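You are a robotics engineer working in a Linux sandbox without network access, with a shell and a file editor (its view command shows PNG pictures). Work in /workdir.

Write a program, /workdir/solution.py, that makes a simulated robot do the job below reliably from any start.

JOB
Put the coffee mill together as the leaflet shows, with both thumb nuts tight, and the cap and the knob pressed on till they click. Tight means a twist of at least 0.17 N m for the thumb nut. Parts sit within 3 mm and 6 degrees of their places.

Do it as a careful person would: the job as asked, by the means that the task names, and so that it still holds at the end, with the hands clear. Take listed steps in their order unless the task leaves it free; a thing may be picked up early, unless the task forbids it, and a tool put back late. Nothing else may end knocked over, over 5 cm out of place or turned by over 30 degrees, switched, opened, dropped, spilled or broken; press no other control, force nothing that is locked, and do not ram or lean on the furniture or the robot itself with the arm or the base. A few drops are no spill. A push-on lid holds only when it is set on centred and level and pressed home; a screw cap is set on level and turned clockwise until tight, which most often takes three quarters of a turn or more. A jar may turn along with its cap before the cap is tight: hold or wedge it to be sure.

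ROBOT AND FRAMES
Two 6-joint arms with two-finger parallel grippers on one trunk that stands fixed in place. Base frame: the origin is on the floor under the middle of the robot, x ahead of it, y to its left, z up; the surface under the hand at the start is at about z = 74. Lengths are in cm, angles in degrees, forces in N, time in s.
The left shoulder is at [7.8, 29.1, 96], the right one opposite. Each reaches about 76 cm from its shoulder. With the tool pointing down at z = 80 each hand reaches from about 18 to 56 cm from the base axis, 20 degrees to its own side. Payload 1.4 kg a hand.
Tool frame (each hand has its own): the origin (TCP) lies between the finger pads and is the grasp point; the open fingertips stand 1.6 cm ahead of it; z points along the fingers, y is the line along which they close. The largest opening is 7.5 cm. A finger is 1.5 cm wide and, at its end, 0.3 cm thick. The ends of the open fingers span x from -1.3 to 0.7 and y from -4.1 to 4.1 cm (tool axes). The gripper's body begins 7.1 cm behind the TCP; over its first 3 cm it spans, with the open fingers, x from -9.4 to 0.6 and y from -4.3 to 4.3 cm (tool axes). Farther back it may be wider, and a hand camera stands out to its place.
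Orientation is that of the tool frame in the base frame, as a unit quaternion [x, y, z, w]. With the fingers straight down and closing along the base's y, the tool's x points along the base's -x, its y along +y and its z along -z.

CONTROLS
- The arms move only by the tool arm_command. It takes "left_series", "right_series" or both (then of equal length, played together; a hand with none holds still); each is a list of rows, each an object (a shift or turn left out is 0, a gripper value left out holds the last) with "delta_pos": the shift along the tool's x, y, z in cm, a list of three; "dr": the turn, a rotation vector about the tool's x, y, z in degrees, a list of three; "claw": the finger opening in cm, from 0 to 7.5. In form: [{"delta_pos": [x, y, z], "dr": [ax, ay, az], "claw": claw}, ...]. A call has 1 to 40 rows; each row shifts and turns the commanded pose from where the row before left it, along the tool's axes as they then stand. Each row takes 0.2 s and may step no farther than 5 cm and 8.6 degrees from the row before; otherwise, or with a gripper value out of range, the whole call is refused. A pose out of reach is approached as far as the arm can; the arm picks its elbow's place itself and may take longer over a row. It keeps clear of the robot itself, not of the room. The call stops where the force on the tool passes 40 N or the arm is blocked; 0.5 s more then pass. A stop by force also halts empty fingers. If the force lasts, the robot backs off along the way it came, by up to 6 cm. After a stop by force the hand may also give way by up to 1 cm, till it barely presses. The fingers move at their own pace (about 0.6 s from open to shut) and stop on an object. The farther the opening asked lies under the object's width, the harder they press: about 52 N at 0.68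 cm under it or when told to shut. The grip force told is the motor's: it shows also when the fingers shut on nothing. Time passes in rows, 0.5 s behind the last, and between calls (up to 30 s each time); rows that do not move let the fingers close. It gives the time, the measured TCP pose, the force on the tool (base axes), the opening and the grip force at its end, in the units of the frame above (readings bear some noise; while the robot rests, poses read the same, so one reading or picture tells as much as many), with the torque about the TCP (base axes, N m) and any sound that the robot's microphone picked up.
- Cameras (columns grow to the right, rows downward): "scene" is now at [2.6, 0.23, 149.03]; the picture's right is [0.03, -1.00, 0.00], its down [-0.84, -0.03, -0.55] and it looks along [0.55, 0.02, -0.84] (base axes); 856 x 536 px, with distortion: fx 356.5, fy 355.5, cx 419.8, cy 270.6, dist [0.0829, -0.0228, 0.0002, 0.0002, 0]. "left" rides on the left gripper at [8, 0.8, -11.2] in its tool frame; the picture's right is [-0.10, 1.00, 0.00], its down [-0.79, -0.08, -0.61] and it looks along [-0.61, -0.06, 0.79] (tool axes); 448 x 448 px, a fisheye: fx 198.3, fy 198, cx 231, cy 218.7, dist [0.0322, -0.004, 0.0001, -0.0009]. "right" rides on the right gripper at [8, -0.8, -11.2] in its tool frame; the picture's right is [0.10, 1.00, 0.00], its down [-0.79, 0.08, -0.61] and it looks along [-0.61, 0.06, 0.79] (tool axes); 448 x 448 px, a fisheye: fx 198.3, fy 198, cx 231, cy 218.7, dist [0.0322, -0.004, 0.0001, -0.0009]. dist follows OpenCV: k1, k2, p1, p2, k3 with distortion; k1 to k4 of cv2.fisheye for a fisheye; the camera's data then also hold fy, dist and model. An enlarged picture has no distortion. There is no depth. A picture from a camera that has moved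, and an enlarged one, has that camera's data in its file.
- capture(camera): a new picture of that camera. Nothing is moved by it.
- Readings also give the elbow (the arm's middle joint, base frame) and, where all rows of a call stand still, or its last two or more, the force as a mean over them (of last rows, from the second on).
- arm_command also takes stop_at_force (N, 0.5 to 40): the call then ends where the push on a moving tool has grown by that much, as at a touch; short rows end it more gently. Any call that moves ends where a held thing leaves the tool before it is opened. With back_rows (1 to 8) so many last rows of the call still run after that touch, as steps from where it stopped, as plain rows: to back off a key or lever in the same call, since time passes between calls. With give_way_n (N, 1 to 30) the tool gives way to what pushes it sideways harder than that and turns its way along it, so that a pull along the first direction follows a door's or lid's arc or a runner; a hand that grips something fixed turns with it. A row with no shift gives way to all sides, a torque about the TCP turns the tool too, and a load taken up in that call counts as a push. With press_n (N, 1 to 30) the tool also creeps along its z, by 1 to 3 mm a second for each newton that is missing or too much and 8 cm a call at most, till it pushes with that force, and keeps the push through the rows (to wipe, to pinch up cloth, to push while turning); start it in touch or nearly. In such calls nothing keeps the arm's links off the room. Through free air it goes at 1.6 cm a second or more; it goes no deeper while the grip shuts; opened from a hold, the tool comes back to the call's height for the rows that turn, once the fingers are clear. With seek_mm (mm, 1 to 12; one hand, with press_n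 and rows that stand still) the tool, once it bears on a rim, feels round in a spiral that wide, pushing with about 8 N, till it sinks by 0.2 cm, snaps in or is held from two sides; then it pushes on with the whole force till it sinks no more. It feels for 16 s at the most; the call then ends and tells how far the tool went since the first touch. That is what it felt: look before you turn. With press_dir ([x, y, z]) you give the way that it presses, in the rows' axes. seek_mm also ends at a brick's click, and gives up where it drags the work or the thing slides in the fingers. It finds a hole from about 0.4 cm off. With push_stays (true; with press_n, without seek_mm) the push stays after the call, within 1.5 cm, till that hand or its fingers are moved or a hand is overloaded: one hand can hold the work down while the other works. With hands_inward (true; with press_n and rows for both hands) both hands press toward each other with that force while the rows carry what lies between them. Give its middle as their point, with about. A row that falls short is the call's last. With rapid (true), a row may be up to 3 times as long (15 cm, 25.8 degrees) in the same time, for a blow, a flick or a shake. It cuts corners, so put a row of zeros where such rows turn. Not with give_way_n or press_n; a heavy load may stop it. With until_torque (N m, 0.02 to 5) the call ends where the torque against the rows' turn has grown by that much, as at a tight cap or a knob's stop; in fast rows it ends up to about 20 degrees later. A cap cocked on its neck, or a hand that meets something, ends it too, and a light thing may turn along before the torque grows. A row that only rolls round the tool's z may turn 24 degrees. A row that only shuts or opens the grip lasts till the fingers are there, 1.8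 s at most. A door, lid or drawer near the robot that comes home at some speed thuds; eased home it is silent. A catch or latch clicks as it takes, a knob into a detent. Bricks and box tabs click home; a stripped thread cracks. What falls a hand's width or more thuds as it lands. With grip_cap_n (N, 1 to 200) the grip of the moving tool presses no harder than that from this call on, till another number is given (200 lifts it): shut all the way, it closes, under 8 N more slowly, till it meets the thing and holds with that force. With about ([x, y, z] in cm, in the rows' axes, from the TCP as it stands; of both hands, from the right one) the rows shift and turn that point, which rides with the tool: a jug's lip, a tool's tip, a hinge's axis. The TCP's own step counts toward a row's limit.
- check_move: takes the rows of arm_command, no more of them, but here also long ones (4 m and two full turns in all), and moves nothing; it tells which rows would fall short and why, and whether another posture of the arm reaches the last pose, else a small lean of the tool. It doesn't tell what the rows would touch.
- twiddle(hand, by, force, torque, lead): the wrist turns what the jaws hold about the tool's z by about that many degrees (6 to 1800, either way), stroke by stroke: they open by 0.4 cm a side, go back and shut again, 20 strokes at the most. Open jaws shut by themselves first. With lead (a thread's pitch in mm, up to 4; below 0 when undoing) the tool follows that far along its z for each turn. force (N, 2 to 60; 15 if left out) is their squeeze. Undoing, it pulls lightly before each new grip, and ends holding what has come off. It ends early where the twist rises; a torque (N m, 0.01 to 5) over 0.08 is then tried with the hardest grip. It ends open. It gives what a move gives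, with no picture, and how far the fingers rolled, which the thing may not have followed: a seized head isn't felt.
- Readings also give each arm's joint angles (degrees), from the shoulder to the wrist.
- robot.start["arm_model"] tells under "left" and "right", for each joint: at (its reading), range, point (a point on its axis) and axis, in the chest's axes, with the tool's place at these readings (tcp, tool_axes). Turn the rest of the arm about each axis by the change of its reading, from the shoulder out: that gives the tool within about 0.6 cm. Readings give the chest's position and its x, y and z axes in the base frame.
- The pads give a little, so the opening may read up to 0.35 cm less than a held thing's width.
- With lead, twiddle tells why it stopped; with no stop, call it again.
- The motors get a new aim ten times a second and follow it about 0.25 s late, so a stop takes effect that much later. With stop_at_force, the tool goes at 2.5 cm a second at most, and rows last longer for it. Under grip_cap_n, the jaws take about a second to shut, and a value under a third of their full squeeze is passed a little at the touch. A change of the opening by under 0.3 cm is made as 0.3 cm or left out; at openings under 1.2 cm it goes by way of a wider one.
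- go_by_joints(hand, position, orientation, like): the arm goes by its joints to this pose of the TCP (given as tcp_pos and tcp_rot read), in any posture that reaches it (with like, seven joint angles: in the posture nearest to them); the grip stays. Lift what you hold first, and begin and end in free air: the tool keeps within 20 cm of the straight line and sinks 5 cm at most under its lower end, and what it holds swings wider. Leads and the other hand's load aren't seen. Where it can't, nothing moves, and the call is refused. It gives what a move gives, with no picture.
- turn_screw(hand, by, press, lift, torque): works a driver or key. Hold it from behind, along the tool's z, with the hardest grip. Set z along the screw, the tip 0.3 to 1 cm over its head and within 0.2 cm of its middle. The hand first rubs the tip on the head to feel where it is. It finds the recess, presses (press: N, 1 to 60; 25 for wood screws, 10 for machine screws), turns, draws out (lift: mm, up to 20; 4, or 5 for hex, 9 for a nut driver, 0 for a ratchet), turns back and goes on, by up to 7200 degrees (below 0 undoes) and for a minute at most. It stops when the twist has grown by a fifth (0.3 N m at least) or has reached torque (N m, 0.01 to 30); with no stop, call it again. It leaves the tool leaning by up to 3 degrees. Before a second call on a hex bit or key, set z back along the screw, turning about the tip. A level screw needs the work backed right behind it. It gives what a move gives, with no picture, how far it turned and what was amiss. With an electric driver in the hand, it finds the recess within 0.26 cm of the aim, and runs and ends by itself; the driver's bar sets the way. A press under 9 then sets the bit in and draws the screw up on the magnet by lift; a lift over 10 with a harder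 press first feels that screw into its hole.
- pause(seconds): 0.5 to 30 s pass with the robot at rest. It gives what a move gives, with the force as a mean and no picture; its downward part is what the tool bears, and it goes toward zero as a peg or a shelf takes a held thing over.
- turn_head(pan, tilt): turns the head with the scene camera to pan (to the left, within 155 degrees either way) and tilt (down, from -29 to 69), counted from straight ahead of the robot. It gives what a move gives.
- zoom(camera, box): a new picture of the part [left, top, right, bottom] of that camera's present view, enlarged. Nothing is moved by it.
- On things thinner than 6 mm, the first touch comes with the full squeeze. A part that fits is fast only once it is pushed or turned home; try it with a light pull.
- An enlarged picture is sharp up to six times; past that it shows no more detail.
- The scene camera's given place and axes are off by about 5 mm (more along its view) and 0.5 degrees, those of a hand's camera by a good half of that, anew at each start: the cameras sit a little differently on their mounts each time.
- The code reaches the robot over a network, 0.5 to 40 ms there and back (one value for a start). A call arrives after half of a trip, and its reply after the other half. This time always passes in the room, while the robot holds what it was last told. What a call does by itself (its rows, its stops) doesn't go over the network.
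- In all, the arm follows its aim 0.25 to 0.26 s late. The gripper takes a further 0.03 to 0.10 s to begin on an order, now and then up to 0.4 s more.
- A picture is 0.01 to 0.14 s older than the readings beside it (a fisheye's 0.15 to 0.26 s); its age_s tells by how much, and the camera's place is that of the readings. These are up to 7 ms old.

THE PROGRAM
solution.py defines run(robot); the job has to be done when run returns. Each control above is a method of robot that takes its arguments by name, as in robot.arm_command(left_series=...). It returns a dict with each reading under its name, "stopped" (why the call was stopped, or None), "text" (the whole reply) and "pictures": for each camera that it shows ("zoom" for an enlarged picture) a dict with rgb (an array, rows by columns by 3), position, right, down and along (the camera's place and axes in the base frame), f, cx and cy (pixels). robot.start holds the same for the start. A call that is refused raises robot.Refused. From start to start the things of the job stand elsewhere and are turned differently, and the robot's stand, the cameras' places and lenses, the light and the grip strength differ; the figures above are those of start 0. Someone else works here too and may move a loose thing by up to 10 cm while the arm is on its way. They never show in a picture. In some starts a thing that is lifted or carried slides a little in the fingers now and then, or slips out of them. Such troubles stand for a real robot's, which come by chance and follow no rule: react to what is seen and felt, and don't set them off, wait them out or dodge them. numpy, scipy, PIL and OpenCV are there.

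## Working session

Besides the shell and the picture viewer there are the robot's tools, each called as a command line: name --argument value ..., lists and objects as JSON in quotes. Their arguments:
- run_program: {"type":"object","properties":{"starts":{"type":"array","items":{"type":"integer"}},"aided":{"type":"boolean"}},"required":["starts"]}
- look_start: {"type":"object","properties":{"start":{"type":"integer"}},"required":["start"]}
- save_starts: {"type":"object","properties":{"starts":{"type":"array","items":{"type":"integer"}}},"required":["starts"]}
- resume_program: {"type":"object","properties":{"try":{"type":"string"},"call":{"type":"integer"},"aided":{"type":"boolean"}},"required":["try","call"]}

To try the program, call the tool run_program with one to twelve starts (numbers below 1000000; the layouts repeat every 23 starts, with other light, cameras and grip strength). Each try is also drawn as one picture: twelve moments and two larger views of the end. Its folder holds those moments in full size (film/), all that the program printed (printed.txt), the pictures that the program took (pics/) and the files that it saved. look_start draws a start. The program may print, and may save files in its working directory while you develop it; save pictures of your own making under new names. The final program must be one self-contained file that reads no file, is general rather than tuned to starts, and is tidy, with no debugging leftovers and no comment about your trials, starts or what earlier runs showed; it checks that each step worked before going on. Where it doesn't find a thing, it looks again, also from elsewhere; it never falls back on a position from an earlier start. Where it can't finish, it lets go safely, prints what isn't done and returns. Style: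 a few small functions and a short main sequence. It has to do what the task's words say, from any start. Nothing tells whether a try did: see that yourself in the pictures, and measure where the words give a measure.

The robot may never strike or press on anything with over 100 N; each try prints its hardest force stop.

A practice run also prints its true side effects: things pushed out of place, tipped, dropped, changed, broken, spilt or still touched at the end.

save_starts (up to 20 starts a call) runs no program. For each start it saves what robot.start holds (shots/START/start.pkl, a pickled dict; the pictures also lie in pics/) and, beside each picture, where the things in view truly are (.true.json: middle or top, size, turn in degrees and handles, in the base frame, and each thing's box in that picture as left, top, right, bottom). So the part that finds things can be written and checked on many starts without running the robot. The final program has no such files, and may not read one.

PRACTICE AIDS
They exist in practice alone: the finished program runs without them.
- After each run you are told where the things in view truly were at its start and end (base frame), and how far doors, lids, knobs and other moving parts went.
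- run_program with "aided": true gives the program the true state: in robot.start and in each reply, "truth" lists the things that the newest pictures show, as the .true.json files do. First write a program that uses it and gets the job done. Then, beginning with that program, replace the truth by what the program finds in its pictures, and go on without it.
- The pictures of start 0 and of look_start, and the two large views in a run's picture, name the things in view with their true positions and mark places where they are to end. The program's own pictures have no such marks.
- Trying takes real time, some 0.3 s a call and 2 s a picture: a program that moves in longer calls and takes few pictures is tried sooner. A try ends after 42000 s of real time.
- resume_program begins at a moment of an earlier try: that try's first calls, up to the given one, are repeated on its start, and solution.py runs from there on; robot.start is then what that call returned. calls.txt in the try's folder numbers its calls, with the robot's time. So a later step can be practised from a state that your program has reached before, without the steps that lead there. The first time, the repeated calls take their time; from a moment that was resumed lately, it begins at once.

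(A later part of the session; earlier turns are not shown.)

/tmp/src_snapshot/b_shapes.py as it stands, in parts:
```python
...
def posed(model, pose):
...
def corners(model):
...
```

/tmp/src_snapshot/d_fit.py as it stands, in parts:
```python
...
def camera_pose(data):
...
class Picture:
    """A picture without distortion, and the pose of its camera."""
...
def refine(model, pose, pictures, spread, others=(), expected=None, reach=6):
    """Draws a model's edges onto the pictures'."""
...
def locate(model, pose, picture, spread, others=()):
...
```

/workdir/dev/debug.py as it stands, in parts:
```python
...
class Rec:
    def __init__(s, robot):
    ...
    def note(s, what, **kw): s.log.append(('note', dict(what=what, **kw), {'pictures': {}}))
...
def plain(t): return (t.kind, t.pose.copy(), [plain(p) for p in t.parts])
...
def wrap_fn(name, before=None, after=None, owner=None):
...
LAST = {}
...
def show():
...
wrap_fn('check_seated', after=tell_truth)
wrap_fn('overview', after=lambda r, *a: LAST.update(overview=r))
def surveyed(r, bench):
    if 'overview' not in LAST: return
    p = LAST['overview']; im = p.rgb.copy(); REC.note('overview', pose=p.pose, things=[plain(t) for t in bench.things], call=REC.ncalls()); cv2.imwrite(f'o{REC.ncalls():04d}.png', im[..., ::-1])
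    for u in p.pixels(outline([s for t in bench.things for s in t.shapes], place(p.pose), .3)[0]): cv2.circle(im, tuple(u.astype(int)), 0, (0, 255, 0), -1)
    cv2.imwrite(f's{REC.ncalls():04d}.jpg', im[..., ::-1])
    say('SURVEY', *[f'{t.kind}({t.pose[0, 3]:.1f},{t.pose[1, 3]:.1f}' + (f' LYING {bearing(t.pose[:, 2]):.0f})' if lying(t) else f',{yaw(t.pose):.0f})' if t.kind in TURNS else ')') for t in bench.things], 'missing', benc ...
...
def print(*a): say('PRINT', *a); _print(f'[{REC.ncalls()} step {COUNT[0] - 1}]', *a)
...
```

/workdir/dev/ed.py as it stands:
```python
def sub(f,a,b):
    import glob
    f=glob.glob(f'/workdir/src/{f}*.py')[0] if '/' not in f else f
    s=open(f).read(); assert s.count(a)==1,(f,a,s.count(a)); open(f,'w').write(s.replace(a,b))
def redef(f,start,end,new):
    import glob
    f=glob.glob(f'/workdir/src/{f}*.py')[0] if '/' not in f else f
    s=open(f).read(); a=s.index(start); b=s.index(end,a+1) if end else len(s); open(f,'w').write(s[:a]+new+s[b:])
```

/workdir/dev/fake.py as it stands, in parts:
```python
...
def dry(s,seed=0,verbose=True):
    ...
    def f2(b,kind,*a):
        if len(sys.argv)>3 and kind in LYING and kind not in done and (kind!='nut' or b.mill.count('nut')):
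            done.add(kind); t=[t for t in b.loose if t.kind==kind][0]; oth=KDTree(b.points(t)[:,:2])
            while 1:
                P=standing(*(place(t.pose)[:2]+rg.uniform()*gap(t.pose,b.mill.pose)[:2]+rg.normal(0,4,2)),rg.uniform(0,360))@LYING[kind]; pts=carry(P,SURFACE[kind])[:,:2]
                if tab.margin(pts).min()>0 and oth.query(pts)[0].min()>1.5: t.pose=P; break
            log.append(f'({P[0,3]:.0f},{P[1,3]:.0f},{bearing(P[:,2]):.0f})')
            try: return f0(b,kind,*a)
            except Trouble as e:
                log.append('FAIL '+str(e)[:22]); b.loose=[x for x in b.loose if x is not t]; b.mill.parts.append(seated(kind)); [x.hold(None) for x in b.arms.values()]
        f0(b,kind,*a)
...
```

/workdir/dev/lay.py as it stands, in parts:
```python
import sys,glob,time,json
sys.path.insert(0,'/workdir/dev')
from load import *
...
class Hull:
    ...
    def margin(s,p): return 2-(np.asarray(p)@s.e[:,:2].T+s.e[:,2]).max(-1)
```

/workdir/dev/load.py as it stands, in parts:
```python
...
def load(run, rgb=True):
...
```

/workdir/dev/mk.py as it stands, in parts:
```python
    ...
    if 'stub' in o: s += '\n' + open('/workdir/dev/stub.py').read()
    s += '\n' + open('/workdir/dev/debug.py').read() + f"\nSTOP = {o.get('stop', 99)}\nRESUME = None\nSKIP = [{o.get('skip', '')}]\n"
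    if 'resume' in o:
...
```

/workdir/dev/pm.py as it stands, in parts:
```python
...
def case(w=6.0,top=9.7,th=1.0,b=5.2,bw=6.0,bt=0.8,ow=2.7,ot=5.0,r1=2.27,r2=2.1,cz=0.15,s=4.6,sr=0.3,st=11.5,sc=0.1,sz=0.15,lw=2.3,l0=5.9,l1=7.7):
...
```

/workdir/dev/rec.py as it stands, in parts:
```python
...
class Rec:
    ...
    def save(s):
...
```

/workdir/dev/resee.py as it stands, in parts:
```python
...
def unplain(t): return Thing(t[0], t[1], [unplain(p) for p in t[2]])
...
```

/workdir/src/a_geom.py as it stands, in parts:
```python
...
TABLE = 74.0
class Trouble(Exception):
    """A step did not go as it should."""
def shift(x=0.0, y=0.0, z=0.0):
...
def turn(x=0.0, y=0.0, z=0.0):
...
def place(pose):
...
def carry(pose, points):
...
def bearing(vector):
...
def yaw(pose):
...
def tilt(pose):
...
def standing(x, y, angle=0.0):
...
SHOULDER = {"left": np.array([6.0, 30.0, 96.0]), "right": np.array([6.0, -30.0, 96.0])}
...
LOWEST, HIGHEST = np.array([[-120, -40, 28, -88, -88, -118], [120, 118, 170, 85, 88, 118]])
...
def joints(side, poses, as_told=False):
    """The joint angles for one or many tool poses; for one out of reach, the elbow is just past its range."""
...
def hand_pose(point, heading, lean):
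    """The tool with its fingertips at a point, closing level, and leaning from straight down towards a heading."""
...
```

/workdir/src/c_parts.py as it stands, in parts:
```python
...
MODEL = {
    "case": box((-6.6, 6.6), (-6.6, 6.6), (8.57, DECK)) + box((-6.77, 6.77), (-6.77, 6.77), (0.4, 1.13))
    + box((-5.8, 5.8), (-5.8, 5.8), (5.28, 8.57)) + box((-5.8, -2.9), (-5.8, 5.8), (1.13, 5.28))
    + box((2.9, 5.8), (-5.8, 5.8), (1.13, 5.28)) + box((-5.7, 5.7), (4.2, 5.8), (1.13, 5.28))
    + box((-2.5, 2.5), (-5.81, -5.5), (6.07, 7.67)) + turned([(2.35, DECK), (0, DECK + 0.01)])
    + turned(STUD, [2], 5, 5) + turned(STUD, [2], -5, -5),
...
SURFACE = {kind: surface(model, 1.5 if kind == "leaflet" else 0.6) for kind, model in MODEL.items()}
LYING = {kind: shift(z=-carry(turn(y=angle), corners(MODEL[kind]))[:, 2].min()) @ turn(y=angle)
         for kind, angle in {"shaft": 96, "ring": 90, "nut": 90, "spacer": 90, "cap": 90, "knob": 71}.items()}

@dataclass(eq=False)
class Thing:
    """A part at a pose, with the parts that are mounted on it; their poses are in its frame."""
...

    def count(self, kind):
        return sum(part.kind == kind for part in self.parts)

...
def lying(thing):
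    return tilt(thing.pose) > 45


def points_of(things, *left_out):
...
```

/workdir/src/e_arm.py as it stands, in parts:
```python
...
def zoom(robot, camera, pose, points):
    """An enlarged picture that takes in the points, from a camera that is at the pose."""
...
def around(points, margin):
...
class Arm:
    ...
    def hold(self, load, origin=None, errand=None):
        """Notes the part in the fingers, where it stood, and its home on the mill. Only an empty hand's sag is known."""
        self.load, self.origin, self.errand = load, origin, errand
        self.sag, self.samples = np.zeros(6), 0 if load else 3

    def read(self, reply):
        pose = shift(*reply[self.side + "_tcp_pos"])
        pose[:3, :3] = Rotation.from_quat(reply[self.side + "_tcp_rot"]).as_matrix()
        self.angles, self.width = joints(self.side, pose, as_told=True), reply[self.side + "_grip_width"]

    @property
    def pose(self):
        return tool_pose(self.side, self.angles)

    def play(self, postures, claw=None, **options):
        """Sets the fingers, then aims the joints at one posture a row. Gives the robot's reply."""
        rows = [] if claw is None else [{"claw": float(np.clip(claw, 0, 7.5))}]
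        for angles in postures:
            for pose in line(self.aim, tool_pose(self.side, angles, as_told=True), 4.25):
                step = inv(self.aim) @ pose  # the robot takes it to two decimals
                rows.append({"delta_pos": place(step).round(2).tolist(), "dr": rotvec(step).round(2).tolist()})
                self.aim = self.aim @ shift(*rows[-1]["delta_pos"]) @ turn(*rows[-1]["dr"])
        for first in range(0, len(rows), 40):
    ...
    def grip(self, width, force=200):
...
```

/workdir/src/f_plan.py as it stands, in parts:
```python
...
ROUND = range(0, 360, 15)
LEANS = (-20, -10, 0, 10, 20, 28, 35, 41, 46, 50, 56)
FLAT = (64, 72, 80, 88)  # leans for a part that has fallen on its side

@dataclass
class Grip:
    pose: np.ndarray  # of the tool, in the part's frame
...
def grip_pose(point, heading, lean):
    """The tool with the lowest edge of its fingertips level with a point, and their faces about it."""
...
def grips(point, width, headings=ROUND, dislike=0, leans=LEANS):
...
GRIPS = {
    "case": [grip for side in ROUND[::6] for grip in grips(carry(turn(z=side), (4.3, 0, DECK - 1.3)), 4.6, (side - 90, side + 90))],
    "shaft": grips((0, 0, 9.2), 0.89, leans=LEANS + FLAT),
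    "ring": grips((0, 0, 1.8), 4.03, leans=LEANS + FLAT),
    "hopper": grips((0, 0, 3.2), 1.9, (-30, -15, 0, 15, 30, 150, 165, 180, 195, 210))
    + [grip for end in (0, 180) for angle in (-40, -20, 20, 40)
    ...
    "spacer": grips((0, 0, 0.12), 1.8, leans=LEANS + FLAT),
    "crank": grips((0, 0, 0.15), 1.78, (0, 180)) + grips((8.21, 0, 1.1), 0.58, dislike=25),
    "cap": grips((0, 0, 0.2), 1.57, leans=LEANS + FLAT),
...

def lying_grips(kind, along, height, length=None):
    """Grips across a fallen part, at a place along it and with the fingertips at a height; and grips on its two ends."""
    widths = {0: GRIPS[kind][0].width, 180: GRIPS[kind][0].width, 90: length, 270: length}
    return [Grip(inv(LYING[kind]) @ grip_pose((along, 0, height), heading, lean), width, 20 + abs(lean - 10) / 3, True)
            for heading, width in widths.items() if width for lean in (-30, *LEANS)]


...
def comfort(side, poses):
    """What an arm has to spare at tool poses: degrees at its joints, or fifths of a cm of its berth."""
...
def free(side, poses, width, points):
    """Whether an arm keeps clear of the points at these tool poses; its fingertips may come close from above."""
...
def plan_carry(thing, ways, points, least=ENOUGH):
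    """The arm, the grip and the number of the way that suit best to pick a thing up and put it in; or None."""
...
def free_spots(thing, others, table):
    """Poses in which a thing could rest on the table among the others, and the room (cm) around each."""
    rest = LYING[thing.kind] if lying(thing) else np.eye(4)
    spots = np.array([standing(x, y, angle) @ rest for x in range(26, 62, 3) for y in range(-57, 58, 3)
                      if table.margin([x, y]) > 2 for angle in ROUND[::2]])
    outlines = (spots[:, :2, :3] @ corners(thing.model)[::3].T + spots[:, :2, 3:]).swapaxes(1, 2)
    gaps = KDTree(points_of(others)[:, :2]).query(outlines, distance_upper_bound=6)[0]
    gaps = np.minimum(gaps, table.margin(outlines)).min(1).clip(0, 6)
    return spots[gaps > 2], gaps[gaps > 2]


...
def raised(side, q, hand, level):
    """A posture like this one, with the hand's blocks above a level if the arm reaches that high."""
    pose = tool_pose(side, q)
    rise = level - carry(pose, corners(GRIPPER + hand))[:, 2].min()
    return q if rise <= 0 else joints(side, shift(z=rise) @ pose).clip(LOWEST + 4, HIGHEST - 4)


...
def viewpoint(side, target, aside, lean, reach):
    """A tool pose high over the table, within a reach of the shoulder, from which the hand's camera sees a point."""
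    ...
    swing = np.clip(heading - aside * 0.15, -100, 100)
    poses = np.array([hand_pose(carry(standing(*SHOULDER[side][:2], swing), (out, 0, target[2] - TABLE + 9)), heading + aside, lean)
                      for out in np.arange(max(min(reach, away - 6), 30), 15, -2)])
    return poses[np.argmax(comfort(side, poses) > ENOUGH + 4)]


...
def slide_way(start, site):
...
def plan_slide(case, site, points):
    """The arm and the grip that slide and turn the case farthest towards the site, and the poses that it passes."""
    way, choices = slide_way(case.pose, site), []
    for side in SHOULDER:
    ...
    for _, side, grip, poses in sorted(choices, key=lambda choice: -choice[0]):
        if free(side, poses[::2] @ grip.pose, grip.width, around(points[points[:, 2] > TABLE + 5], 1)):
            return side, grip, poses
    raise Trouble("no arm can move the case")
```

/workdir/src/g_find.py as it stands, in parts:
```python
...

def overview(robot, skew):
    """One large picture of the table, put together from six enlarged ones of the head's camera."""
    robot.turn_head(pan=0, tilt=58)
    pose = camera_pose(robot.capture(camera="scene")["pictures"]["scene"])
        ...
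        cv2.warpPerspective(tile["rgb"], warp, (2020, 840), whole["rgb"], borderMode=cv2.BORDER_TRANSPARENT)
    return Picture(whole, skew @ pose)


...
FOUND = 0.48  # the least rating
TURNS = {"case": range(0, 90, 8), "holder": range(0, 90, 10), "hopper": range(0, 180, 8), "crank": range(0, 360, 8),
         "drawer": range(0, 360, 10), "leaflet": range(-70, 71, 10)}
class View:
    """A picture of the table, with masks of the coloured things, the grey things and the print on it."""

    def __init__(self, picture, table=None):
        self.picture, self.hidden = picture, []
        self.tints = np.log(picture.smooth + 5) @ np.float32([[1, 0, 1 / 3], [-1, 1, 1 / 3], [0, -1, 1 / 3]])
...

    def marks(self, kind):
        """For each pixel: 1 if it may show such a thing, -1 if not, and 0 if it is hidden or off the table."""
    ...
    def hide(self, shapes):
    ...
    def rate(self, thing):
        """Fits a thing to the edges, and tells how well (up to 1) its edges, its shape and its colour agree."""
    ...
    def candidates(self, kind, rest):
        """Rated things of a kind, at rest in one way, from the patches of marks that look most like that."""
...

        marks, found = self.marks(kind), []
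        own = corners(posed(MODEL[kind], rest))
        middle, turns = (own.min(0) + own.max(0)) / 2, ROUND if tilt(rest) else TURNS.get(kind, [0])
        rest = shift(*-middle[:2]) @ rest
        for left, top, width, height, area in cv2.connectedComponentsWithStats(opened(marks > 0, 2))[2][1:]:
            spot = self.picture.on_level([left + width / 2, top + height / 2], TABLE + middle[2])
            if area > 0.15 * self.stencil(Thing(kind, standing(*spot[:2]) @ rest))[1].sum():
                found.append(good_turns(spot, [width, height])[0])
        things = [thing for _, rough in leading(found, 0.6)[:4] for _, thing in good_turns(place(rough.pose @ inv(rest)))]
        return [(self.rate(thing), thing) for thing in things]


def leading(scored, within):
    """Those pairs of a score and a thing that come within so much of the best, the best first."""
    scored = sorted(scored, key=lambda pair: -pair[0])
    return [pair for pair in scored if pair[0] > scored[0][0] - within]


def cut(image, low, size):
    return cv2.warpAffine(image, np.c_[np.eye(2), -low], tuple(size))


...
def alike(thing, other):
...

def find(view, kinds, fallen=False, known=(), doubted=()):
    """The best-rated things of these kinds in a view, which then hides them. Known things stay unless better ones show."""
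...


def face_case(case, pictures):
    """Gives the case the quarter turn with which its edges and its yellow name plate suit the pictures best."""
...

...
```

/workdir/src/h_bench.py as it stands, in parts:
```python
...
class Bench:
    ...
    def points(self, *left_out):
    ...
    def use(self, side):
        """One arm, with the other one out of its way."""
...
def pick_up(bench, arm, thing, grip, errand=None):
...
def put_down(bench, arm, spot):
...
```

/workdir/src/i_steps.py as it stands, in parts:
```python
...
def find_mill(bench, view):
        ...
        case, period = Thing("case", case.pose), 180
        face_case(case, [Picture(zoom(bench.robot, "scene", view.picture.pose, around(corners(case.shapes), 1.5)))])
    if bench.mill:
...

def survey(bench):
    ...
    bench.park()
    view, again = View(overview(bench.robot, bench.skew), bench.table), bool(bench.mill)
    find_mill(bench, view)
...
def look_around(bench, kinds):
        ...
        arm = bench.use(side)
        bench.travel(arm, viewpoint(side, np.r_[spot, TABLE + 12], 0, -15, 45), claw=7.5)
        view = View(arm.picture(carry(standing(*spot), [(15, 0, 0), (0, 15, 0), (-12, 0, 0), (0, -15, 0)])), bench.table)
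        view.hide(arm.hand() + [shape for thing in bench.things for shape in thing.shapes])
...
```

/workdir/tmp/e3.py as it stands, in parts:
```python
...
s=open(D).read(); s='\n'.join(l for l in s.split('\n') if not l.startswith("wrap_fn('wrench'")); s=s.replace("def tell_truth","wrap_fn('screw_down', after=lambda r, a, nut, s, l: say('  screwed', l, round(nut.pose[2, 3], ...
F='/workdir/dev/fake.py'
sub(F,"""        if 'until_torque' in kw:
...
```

View /workdir/tmp/m.png

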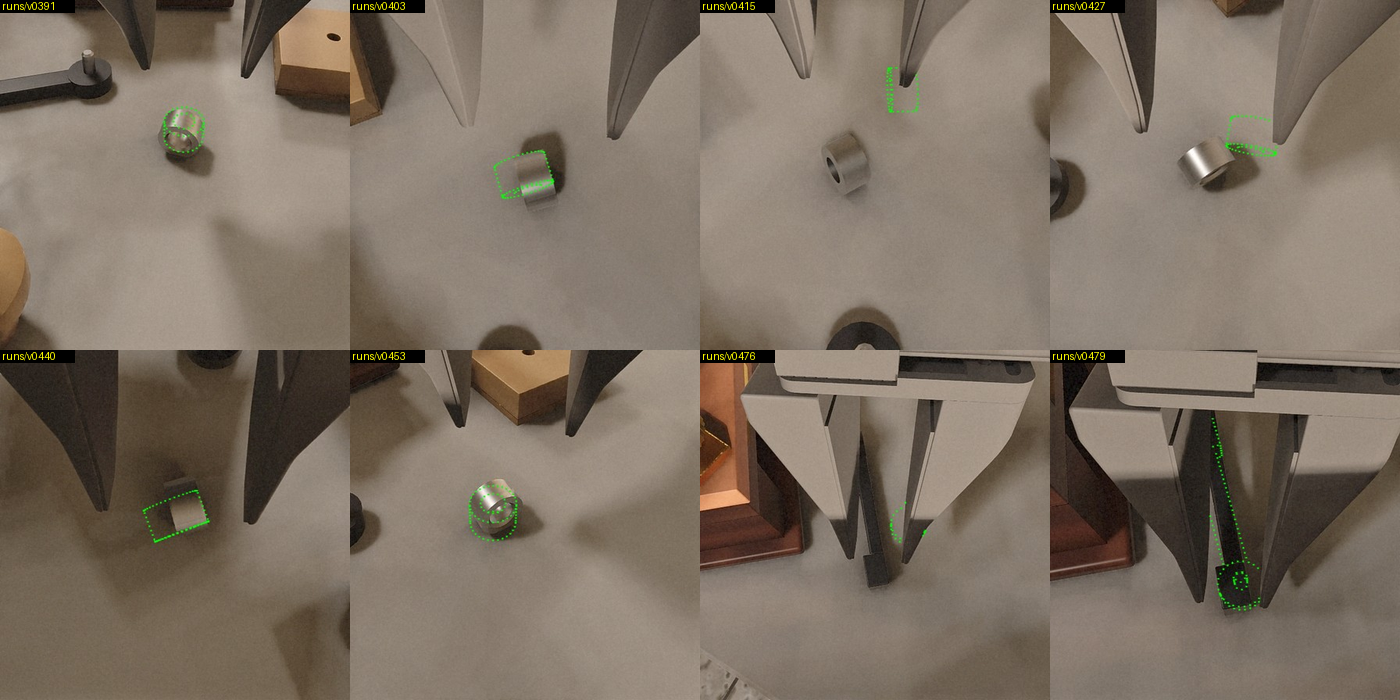

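```bash
cd /workdir && grep -n "LYING" src/*.py dev/*.py | cut -c1-150; cat > tmp/e1.py <<'E'
import sys; sys.path.insert(0,'/workdir/dev')
from ed import *
redef('c_','LYING = {','@dataclass(eq=False)','''FALLS = {"shaft": [turn(y=96)], "ring": [turn(y=90)], "nut": [turn(y=90), turn(y=180)], "spacer": [turn(y=90)],
         "crank": [turn(x=90), turn(x=-90)], "cap": [turn(y=90)], "knob": [turn(y=71)]}  # how a part may lie after a slip


def at_rest(kind, pose):
    """A part that is turned like this, moved till it rests on z = 0 with its middle over the origin."""
    own = carry(pose, corners(MODEL[kind]))
    return shift(*-own.min(0) - np.ptp(own, axis=0) * [0.5, 0.5, 0]) @ pose


def rests(kind, fallen=True):
    """The ways in which a part can rest on the table."""
    return [at_rest(kind, pose) for pose in [np.eye(4)] * (kind != "shaft") + FALLS.get(kind, []) * fallen]


''')
redef('f_','def lying_grips','@dataclass\nclass Seat','''def lying_grips(kind, along, height, width, length=None):
    """Grips across a fallen part, so far from its middle and with the fingertips at a height; and grips on its two ends."""
    return [Grip(inv(at_rest(kind, fall)) @ grip_pose((along, 0, height), heading, lean), size, 20 + abs(lean - 10) / 3, True)
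            for fall in FALLS[kind] for heading, size in zip(ROUND[::6], [width, length if tilt(fall) < 135 else None] * 2)
            if size for lean in (-30, *LEANS)]


for _kind, *_sizes in [("shaft", -0.6, 0.1, 0.89), ("ring", 0, 1.2, 4.03, 2.8), ("nut", 0.1, 0.35, 2.35, 1.39),
                       ("spacer", 0, 0.15, 1.8, 1.02), ("crank", 0, 0.3, 0.67), ("cap", -0.2, 0.12, 1.57, 1.77),
                       ("knob", 0.65, 0.7, 2.9)]:
    GRIPS[_kind] += lying_grips(_kind, *_sizes)


''')
sub('f_','grips((8.21, 0, 1.1), 0.58, dislike=25),','grips((8.21, 0, 1.1), 0.58, ROUND, 25, LEANS + FLAT),')
sub('f_','''    rest = LYING[thing.kind] if lying(thing) else np.eye(4)
    spots = np.array([standing(x, y, angle) @ rest for x in range(26, 62, 3) for y in range(-57, 58, 3)
                      if table.margin([x, y]) > 2 for angle in ROUND[::2]])
''','''    spots = np.array([standing(x, y, angle) for x in range(26, 62, 3) for y in range(-57, 58, 3)
                      if table.margin([x, y]) > 2 for angle in ROUND[::2]])
    spots = np.vstack([spots @ rest for rest in rests(thing.kind, lying(thing)) if tilt(rest) < 135])
''')
sub('c_','    return tilt(thing.pose) > 45','    return bool(tilt(thing.pose) > 45)')
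sub('f_','    return q if rise <= 0 else joints(side, shift(z=rise) @ pose).clip(LOWEST + 4, HIGHEST - 4)',
 '    return q.clip(LOWEST, HIGHEST) if rise <= 0 else joints(side, shift(z=rise) @ pose).clip(LOWEST + 4, HIGHEST - 4)')
redef('f_','    poses = np.array([hand_pose(carry(standing(*SHOULDER[side][:2], swing)','    return poses[np.argmax(comfort','''    tips = carry(standing(*SHOULDER[side][:2], swing),
                 [(out, 0, target[2] - TABLE + 9) for out in np.arange(max(min(reach, away - 6), 30), 15, -2)])
    poses = np.array([hand_pose(tip, heading + aside, lean + more) for more in (0, 10, 20, 30) for tip in tips])
''')
sub('f_','''        if free(side, poses[::2] @ grip.pose, grip.width, around(points[points[:, 2] > TABLE + 5], 1)):
            return side, grip, poses
''','''        above = np.array([shift(z=5.5) @ poses[0], shift(z=4.5) @ poses[-1]]) @ grip.pose
        if comfort(side, above).min() > 0 and free(side, poses[::2] @ grip.pose, grip.width, tall):
            return side, grip, poses
''')
sub('f_','    way, choices = slide_way(case.pose, site), []','    way, tall, choices = slide_way(case.pose, site), around(points[points[:, 2] > TABLE + 5], 1), []')
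# finding
sub('g_','''    def __init__(self, picture, table=None):
        self.picture, self.hidden = picture, []''','''    def __init__(self, picture, enlarge, table=None):
        self.picture, self.enlarge, self.hidden = picture, enlarge, []''')
sub('g_','''        marks, found = self.marks(kind), []
        own = corners(posed(MODEL[kind], rest))
        middle, turns = (own.min(0) + own.max(0)) / 2, ROUND if tilt(rest) else TURNS.get(kind, [0])
        rest = shift(*-middle[:2]) @ rest
''','''        marks, turns, found = self.marks(kind), ROUND if tilt(rest) else TURNS.get(kind, [0]), []
''')
sub('g_','TABLE + middle[2])\n            if area','TABLE + Thing(kind, rest).middle[2])\n            if area')
sub('g_','''        return [(self.rate(thing), thing) for thing in things]
''','''        return [(self.rate(thing), thing) for thing in things]

    def look_closer(self, thing, doubted):
        """A part in that one of its ways to rest which suits an enlarged picture of it best."""
        def rated(rest, angle):
            fit = locate(thing.model, standing(*thing.middle[:2], angle) @ rest, picture, [0.5, 0.5, 0.02, 0.1, 0.1, 10], self.hidden)
            other = Thing(thing.kind, fit.pose)
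            return fit.share - distrust(other, doubted), other

        picture = self.enlarge(around(corners(thing.shapes), 1.5))
        return leading([rated(rest, angle) for rest in rests(thing.kind) for angle in ROUND[::2]], 1)[0][1]
''')
redef('g_','def find(view','def face_case','''def distrust(thing, doubted):
    return 0.03 * lying(thing) + 0.12 * sum(alike(thing, other) for other in doubted)


def find(view, kinds, fallen=False, known=(), doubted=()):
    """The best-rated things of these kinds in a view, which then hides them. Known things stay unless better ones show."""
    rated = [(score - distrust(thing, doubted), thing) for kind in sorted(set(kinds)) for rest in rests(kind, fallen)[:2]
             for score, thing in view.candidates(kind, rest)]
    found, kinds = [], list(kinds)
    for score, thing in leading(rated + [(FOUND + 0.12, thing) for thing in known], 1):
        if score > FOUND and thing.kind in kinds and all(KDTree(other.points).query(thing.points)[0].mean() > 1.2 for other in found):
            if fallen and thing.kind in FALLS and not any(alike(thing, other) for other in known):
                thing = view.look_closer(thing, doubted)
            found.append(thing)
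            kinds.remove(thing.kind)
            view.hide(thing.shapes)
    return found


''')
sub('c_','''    def count(self, kind):''','''    @property
    def middle(self):
        return (corners(self.shapes).min(0) + corners(self.shapes).max(0)) / 2

    def count(self, kind):''')
redef('g_','def overview(','    robot.turn_head','''def overview(robot, skew, table):
    """A view of the whole table, put together from six enlarged pictures of the head's camera."""
    def enlarge(points):
        part = zoom(robot, "scene", skew @ pose, points)
        return Picture(part, skew @ camera_pose(part))

''')
sub('g_','    return Picture(whole, skew @ pose)','    return View(Picture(whole, skew @ pose), enlarge, table)')
sub('i_','View(overview(bench.robot, bench.skew), bench.table)','overview(bench.robot, bench.skew, bench.table)')
sub('i_','[Picture(zoom(bench.robot, "scene", view.picture.pose, around(corners(case.shapes), 1.5)))]','[view.enlarge(around(corners(case.shapes), 1.5))]')
sub('i_','(0, -15, 0)])), bench.table)','(0, -15, 0)])), arm.picture, bench.table)')
sub('i_','np.r_[spot, TABLE + 12], 0, -15, 45)','np.r_[spot, TABLE + 12], 0, 20, 50)')
sub('/workdir/dev/debug.py',"LAST.update(overview=r)","LAST.update(overview=r.picture)")
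E
python tmp/e1.py; cd dev; cat > /tmp/q.py <<'E'
import sys; sys.path.insert(0,'/workdir/dev')
from lay import *
for k in FALLS: print(k,[place(r).round(2) for r in rests(k)],len(GRIPS[k]))
for z in (92,95,100):
  for lean in (0,10,20,30,40): print(z,lean,[int(comfort('left',hand_pose((6+o,30,z),0,lean)[None])[0]) for o in range(15,70,5)])
E
python /tmp/q.py
```

```text
src/c_parts.py:35:LYING = {kind: shift(z=-carry(turn(y=angle), corners(MODEL[kind]))[:, 2].min()) @ turn(y=angle)
src/f_plan.py:47:    return [Grip(inv(LYING[kind]) @ grip_pose((along, 0, height), heading, lean), width, 20 + abs(lean - 10) / 3, True)
src/f_plan.py:175:    rest = LYING[thing.kind] if lying(thing) else np.eye(4)
src/g_find.py:164:    rests += [(kind, LYING[kind]) for kind in LYING if fallen and kind in kinds]
dev/debug.py:80:    say('SURVEY', *[f'{t.kind}({t.pose[0, 3]:.1f},{t.pose[1, 3]:.1f}' + (f' LYING {bearing(t.pose[:, 2]):.0f})' if lying(t) else f',{y
dev/fake.py:60:        if len(sys.argv)>3 and kind in LYING and kind not in done and (kind!='nut' or b.mill.count('nut')):
dev/fake.py:63:                P=standing(*(place(t.pose)[:2]+rg.uniform()*gap(t.pose,b.mill.pose)[:2]+rg.normal(0,4,2)),rg.uniform(0,360))@LYING[kind
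shaft [array([-6.66,  0.  ,  1.63])] 384
ring [array([0., 0., 0.]), array([-1.4 ,  0.  ,  2.02])] 408
nut [array([0., 0., 0.]), array([-0.7 ,  0.  ,  1.21]), array([0.  , 0.  , 1.39])] 432
spacer [array([0., 0., 0.]), array([-0.51,  0.  ,  0.9 ])] 408
crank [array([-4.2,  0. ,  0. ]), array([-4.2 ,  1.04,  1.09]), array([-4.2 , -1.04,  1.09])] 430
cap [array([0., 0., 0.]), array([-0.89,  0.  ,  0.78])] 408
knob [array([0., 0., 0.]), array([-1.64,  0.  ,  0.73])] 384
92 0 [7, 19, 19, 17, 12, 5, -8, -6, -4, -3, -1]
92 10 [-1, 10, 28, 28, 26, 21, 13, 0, 0, 0, 0]
92 20 [-13, 3, 21, 36, 39, 32, 24, 13, 0, 0, 0]
92 30 [-12, -9, 13, 27, 38, 39, 32, 24, 12, 0, 0]
92 40 [-25, -10, 5, 18, 30, 42, 40, 33, 24, 12, 0]
95 0 [10, 12, 12, 10, 6, -2, -11, -9, -7, -5, -4]
95 10 [12, 13, 21, 21, 19, 14, 4, -1, 0, 0, 0]
95 20 [1, 3, 21, 32, 32, 29, 20, 7, 0, 0, 0]
95 30 [-10, -1, 13, 26, 37, 36, 29, 21, 8, 0, 0]
95 40 [-22, -9, 4, 17, 29, 40, 37, 30, 21, 8, 0]
100 0 [-1, 1, 1, -1, -6, -18, -16, -13, -11, -9, -7]
100 10 [4, 8, 10, 10, 7, 1, -8, -6, -3, -1, 0]
100 20 [4, 14, 19, 21, 21, 18, 11, 0, 0, 0, 0]
100 30 [-6, 4, 15, 26, 34, 31, 23, 13, 0, 0, 0]
100 40 [-17, -5, 5, 17, 28, 38, 32, 24, 14, 0, 0]
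```

```bash
cd /workdir && python - <<'E'
import sys; sys.path.insert(0,'/workdir/dev')
from ed import *
F='/workdir/dev/fake.py'
sub(F,'kind in LYING and','kind in FALLS and'); sub(F,'@LYING[kind]','@at_rest(kind,FALLS[kind][rg.integers(len(FALLS[kind]))])')
sub('/workdir/dev/debug.py',"def surveyed(","""def closer(r, view, thing, doubted):
    fit = LAST['fit'] = refine(r.model, r.pose, [LAST['pic']], np.array([.01] * 6), view.hidden); show(); REC.note('closer', thing=plain(thing), result=plain(r), cam=LAST['pic'].pose, things=[plain(t) for t in BENCH.things])
    print('closer', r.kind, r.middle[:2].round(1).tolist(), f'tilt {tilt(r.pose):.0f} axis {bearing(r.pose[:, 2]):.0f} share {fit.share:.2f}')
wrap_fn('look_closer', after=closer, owner=View)
def surveyed(""")
E
cat > tmp/lay2.py <<'E'

import os
N = int((re.findall(r'start(\d+)', os.getcwd()) or [0])[0])
if N >= 200:
    SKIP = [6, 8, 16, 17]; RNG = np.random.default_rng(N); TODO = ['shaft', 'ring', 'nut', 'nut', 'spacer', 'crank', 'cap', 'knob']
    def lay(bench, thing, rest):
        others = [o for o in bench.things if o is not thing]
        spots = free_spots(Thing(thing.kind, FALLS[thing.kind][0]), others, bench.table)[0]; r0 = at_rest(thing.kind, FALLS[thing.kind][0])
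        seg = np.linspace(place(thing.pose), place(bench.mill.pose), 9)[:, :2]
        spots = np.array([s @ inv(r0) @ rest for s in spots if tilt(s @ inv(r0)) < 1 and norm(seg - place(s)[:2], axis=1).min() < 9])
        for s in RNG.permutation(spots)[:400]:
            plan = plan_carry(thing, [[s]], points_of(others), 3)
            if plan:
                pick_up(bench, bench.use(plan[0]), thing, plan[1]); put_down(bench, bench.arms[plan[0]], s); return True
        print('cannot lay', thing.kind)
    def fit2(bench, kind):
        if kind in TODO and not (kind == 'nut' and TODO.count('nut') + bench.mill.count('nut') < 2):
            TODO.remove(kind); thing = [t for t in bench.loose if t.kind == kind][0]
            if lay(bench, thing, at_rest(kind, FALLS[kind][N % 2 if kind == 'crank' else 0])):
                if kind == 'nut' and 'nut' not in TODO: lay(bench, bench.loose[-1], at_rest(kind, FALLS[kind][1]))
                t = bench.loose.pop(); raise Trouble(f"TEST LAID {kind} {t.middle[:2].round(1).tolist()} tilt {tilt(t.pose):.0f} axis {bearing(t.pose[:, 2]):.0f}")
        fit(bench, kind)
    STEPS = [(n, fit2 if f is fit else f, *a) for n, f, *a in STEPS]
E
cd dev; (timeout 560 python fake.py '[9,1]' '[0]' > /tmp/f1.txt 2>&1 &) ; timeout 560 python fake.py '[4,6]' '[0]' lie; cat /tmp/f1.txt
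```

```text
Traceback (most recent call last):
  File "/workdir/dev/fake.py", line 77, in <module>
    for s in eval(sys.argv[1]): dry(s,seed)
                                ~~~^^^^^^^^
  File "/workdir/dev/fake.py", line 71, in dry
    run(R); lay.STEPS=S0; m=R.b.mill.pose
    ~~~^^^
  File "/workdir/src/j_main.py", line 34, in run
    if not attempt(bench, *step):
           ~~~~~~~^^^^^^^^^^^^^^
  File "/workdir/src/j_main.py", line 22, in attempt
    step(bench, *details)
    ~~~~^^^^^^^^^^^^^^^^^
  File "/workdir/dev/fake.py", line 69, in f2
    f0(b,kind,*a)
    ~~^^^^^^^^^^^
  File "/workdir/src/i_steps.py", line 237, in fit
    look_for(bench, Thing(kind, shift(z=-SEATS[kind].drop) @ ways[0, 0]))
                                                             ~~~~^^^^^^
IndexError: too many indices for array: array is 1-dimensional, but 2 were indexed
```

```bash
cd /workdir && python - <<'E'
import sys; sys.path.insert(0,'/workdir/dev')
from ed import *
sub('/workdir/dev/fake.py','[x.hold(None) for x in b.arms.values()]','[x.hold(None) for x in b.arms.values()]; return')
E
cd dev; timeout 570 python fake.py '[4,6]' '[0]' lie; cat /tmp/f1.txt
```

```text
4 0 [50. -4.] -130 Lhopper> Rslide (36,-13,-15) Rshaft> Rshaft (32,-26,-129) Rring Lhopper Lnut (47,18,180) Lnut> Lnut Llid (55,-13,26) FAIL no arm can pick up the (66,-25,171) FAIL no arm can pick up the (36,-34,-120) Rcap (33,2,-171) Lknob Ldrawer | sim 713 calls 213 pics 101 cpu 138 MB 258 []
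6 0 [40. -6.] 10 Rnut> Lnut> Rslide (62,-16,156) FAIL no arm can pick up the (39,-27,115) Rring> Rring Lhopper Rnut (37,5,-62) FAIL no arm can bring the n Rlid (35,-18,-9) Rspacer (51,-43,123) Rcrank> Rcrank* (49,-32,-33) Rcap (60,-25,-154) Rknob> Rknob Ldrawer> Rdrawer | sim 812 calls 242 pics 114 cpu 325 MB 289 []
9 0 [50. -4.] -130 Rring> Rhopper> Llid> Ldrawer> Rslide Rshaft Rring Rhopper Lnut Rnut Llid Rspacer Rcrank Rcap> Rcap Rknob> Rknob Ldrawer | sim 1395 calls 502 pics 134 cpu 178 MB 142 []
1 0 [50.  4.] -140 Rring> Lspacer> Rnut> Lslide Rshaft Rring Lhopper Lnut Rnut Llid Lspacer Rcrank Lcap Rknob Ldrawer | sim 1298 calls 472 pics 122 cpu 135 MB 158 []
```

```bash
cd /workdir && cat > tmp/t8.py <<'E'
import sys; sys.path.insert(0,'/workdir/dev')
from resee import *
run='039_start210'
for name,kw,r in pickle.load(open(f'/workdir/runs/{run}/log.pkl','rb')):
    if name=='note' and kw['what']=='overview' and kw['call'] in (388,473):
        rgb=np.array(Image.open(f"/workdir/runs/{run}/o{kw['call']:04d}.png").convert('RGB'))
        pic=Picture(dict(rgb=rgb,f=1000,cx=1010,cy=430),kw['pose']); v=View(pic,lambda p:pic)
        kind='spacer' if kw['call']==388 else 'crank'
        v.hide([s for t in kw['things'] if t[0]!=kind for s in unplain(t).shapes]); t0=time.time()
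        for t in find(v,[kind],True): print(t.kind,t.middle.round(1),tilt(t.pose),bearing(t.pose[:,2]),yaw(t.pose),time.time()-t0)
E
python tmp/t8.py; python dev/mk.py extra=tmp/lay2.py
```

```text
spacer [52.2 31.2 74.9] 90.00009307683123 127.19324575336074 -12.610386032463316 4.663469314575195
crank [29.6 -9.8 75.1] 90.00409569544564 82.4290192264257 -7.570980481798135 8.354346990585327
```

```bash
cd /workdir && cat >> tmp/t8.py <<'E'
        if kind=='spacer':
            v=View(pic,lambda p:pic); v.hide([s for t in kw['things'] if t[0]!=kind for s in unplain(t).shapes])
            for rest in rests(kind): print([(round(s,2),t.middle[:2].round().tolist()) for s,t in leading(v.candidates(kind,rest),.2)][:8])
            print([(t[0],place(t[1])[:2].round().tolist()) for t in kw['things']])
            Image.fromarray(rgb[:,300:1700]).save('/workdir/tmp/m.png')
E
python tmp/t8.py
```

```text
spacer [52.2 31.2 74.9] 90.00009307683123 127.19324575336074 -12.610386032463316 4.537885904312134
[(np.float64(0.57), [36.0, -19.0])]
[(np.float64(0.61), [52.0, 31.0]), (np.float64(0.6), [52.0, 31.0]), (np.float64(0.58), [36.0, -19.0]), (np.float64(0.57), [36.0, -19.0]), (np.float64(0.56), [36.0, -19.0]), (np.float64(0.56), [36.0, -19.0]), (np.float64(0.56), [36.0, -18.0]), (np.float64(0.55), [36.0, -19.0])]
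[('case', [36.0, 0.0]), ('drawer', [63.0, 24.0]), ('knob', [29.0, -24.0]), ('cap', [53.0, 26.0]), ('crank', [24.0, -15.0]), ('spacer', [36.0, -19.0]), ('leaflet', [72.0, -15.0]), ('holder', [45.0, -14.0])]
crank [29.6 -9.8 75.1] 90.00409569544564 82.4290192264257 -7.570980481798135 8.176681995391846
```

View /workdir/tmp/m.png

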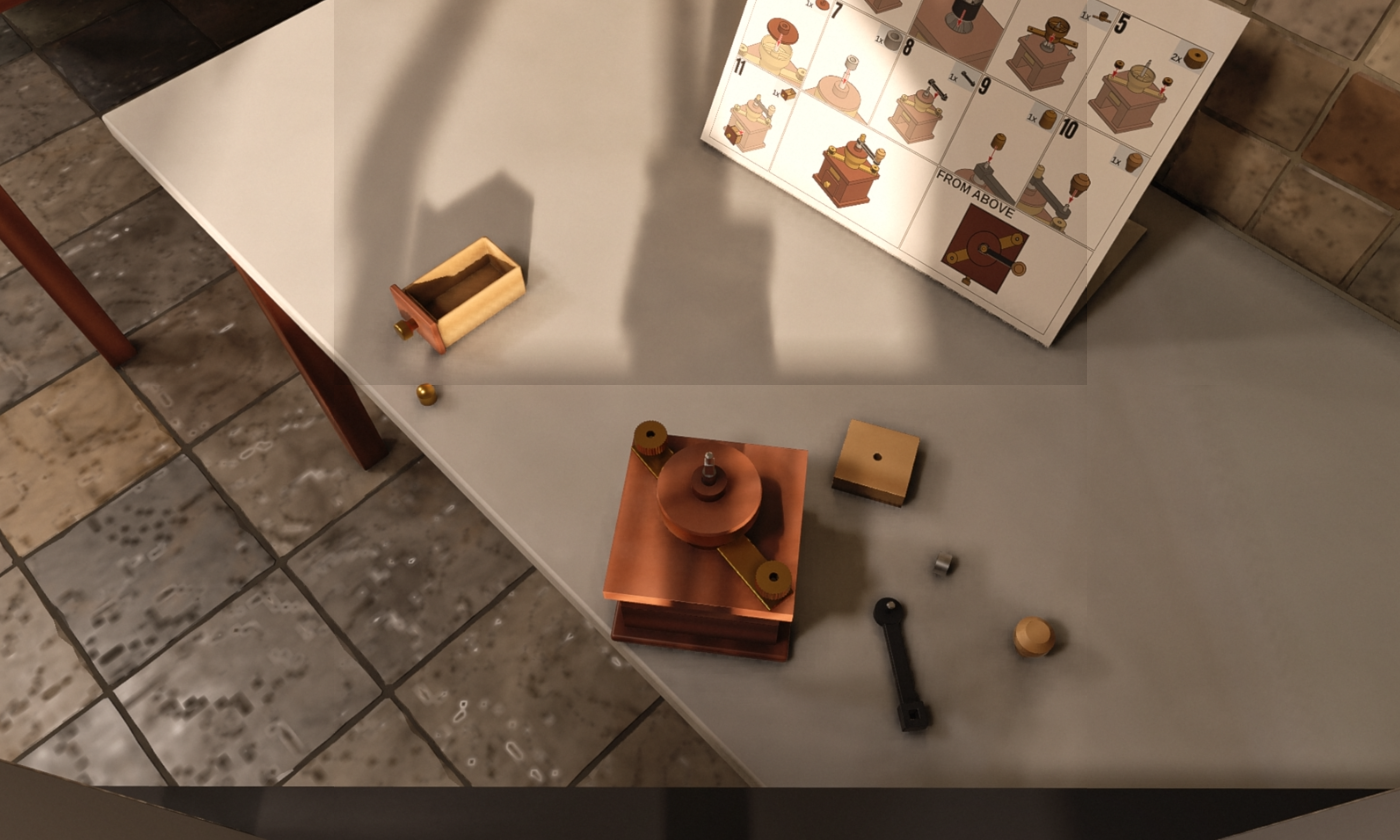

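```bash
cd /workdir && cat > tmp/e2.py <<'E'
import sys; sys.path.insert(0,'/workdir/dev')
from ed import *
sub('g_','''        """A part in that one of its ways to rest which suits an enlarged picture of it best."""''','''        """Tries each way in which a part can rest against an enlarged picture. Gives the best score, and the part like that."""''')
sub('g_','for angle in ROUND[::2]], 1)[0][1]','for angle in ROUND[::2]], 1)[0]')
redef('g_','    found, kinds = [], list(kinds)','def face_case','''    found, checked, kinds = [], [], list(kinds)
    for score, thing in leading(rated + [(FOUND + 0.12, thing) for thing in known], 1):
        if score < FOUND or thing.kind not in kinds or any(overlap(thing, other) for other in found + checked):
            continue
        if fallen and thing.kind in FALLS and not any(alike(thing, other) for other in known):
            checked.append(thing)
            score, thing = view.look_closer(thing, doubted)
        if score > FOUND - 0.1:
            found.append(thing)
            kinds.remove(thing.kind)
            view.hide(thing.shapes)
    return found


''')
sub('g_','def distrust(','''def overlap(thing, other):
    return KDTree(other.points).query(thing.points)[0].mean() < 1.2


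def distrust(''')
sub('g_','any(overlap(thing, other) for other in found + checked)','any(overlap(thing, other) for other in found + checked[thing.kind])')
sub('g_','found, checked, kinds = [], [], list(kinds)','found, checked, kinds = [], {kind: [] for kind in kinds}, list(kinds)')
sub('g_','checked.append(thing)','checked[thing.kind].append(thing)')
sub('/workdir/dev/debug.py',"def closer(r, view, thing, doubted):\n","def closer(r, view, thing, doubted):\n    r = r[1]\n")
E
python tmp/e2.py; python tmp/t8.py | cut -c1-100; python dev/mk.py extra=tmp/lay2.py
```

```text
spacer [52.2 31.2 74.9] 90.00009307683123 127.19324575336074 -12.610386032463316 4.564698696136475
[(np.float64(0.57), [36.0, -19.0])]
[(np.float64(0.61), [52.0, 31.0]), (np.float64(0.6), [52.0, 31.0]), (np.float64(0.58), [36.0, -19.0]
[('case', [36.0, 0.0]), ('drawer', [63.0, 24.0]), ('knob', [29.0, -24.0]), ('cap', [53.0, 26.0]), ('
crank [29.6 -9.8 75.1] 90.00409569544564 82.4290192264257 -7.570980481798135 7.972731113433838
```

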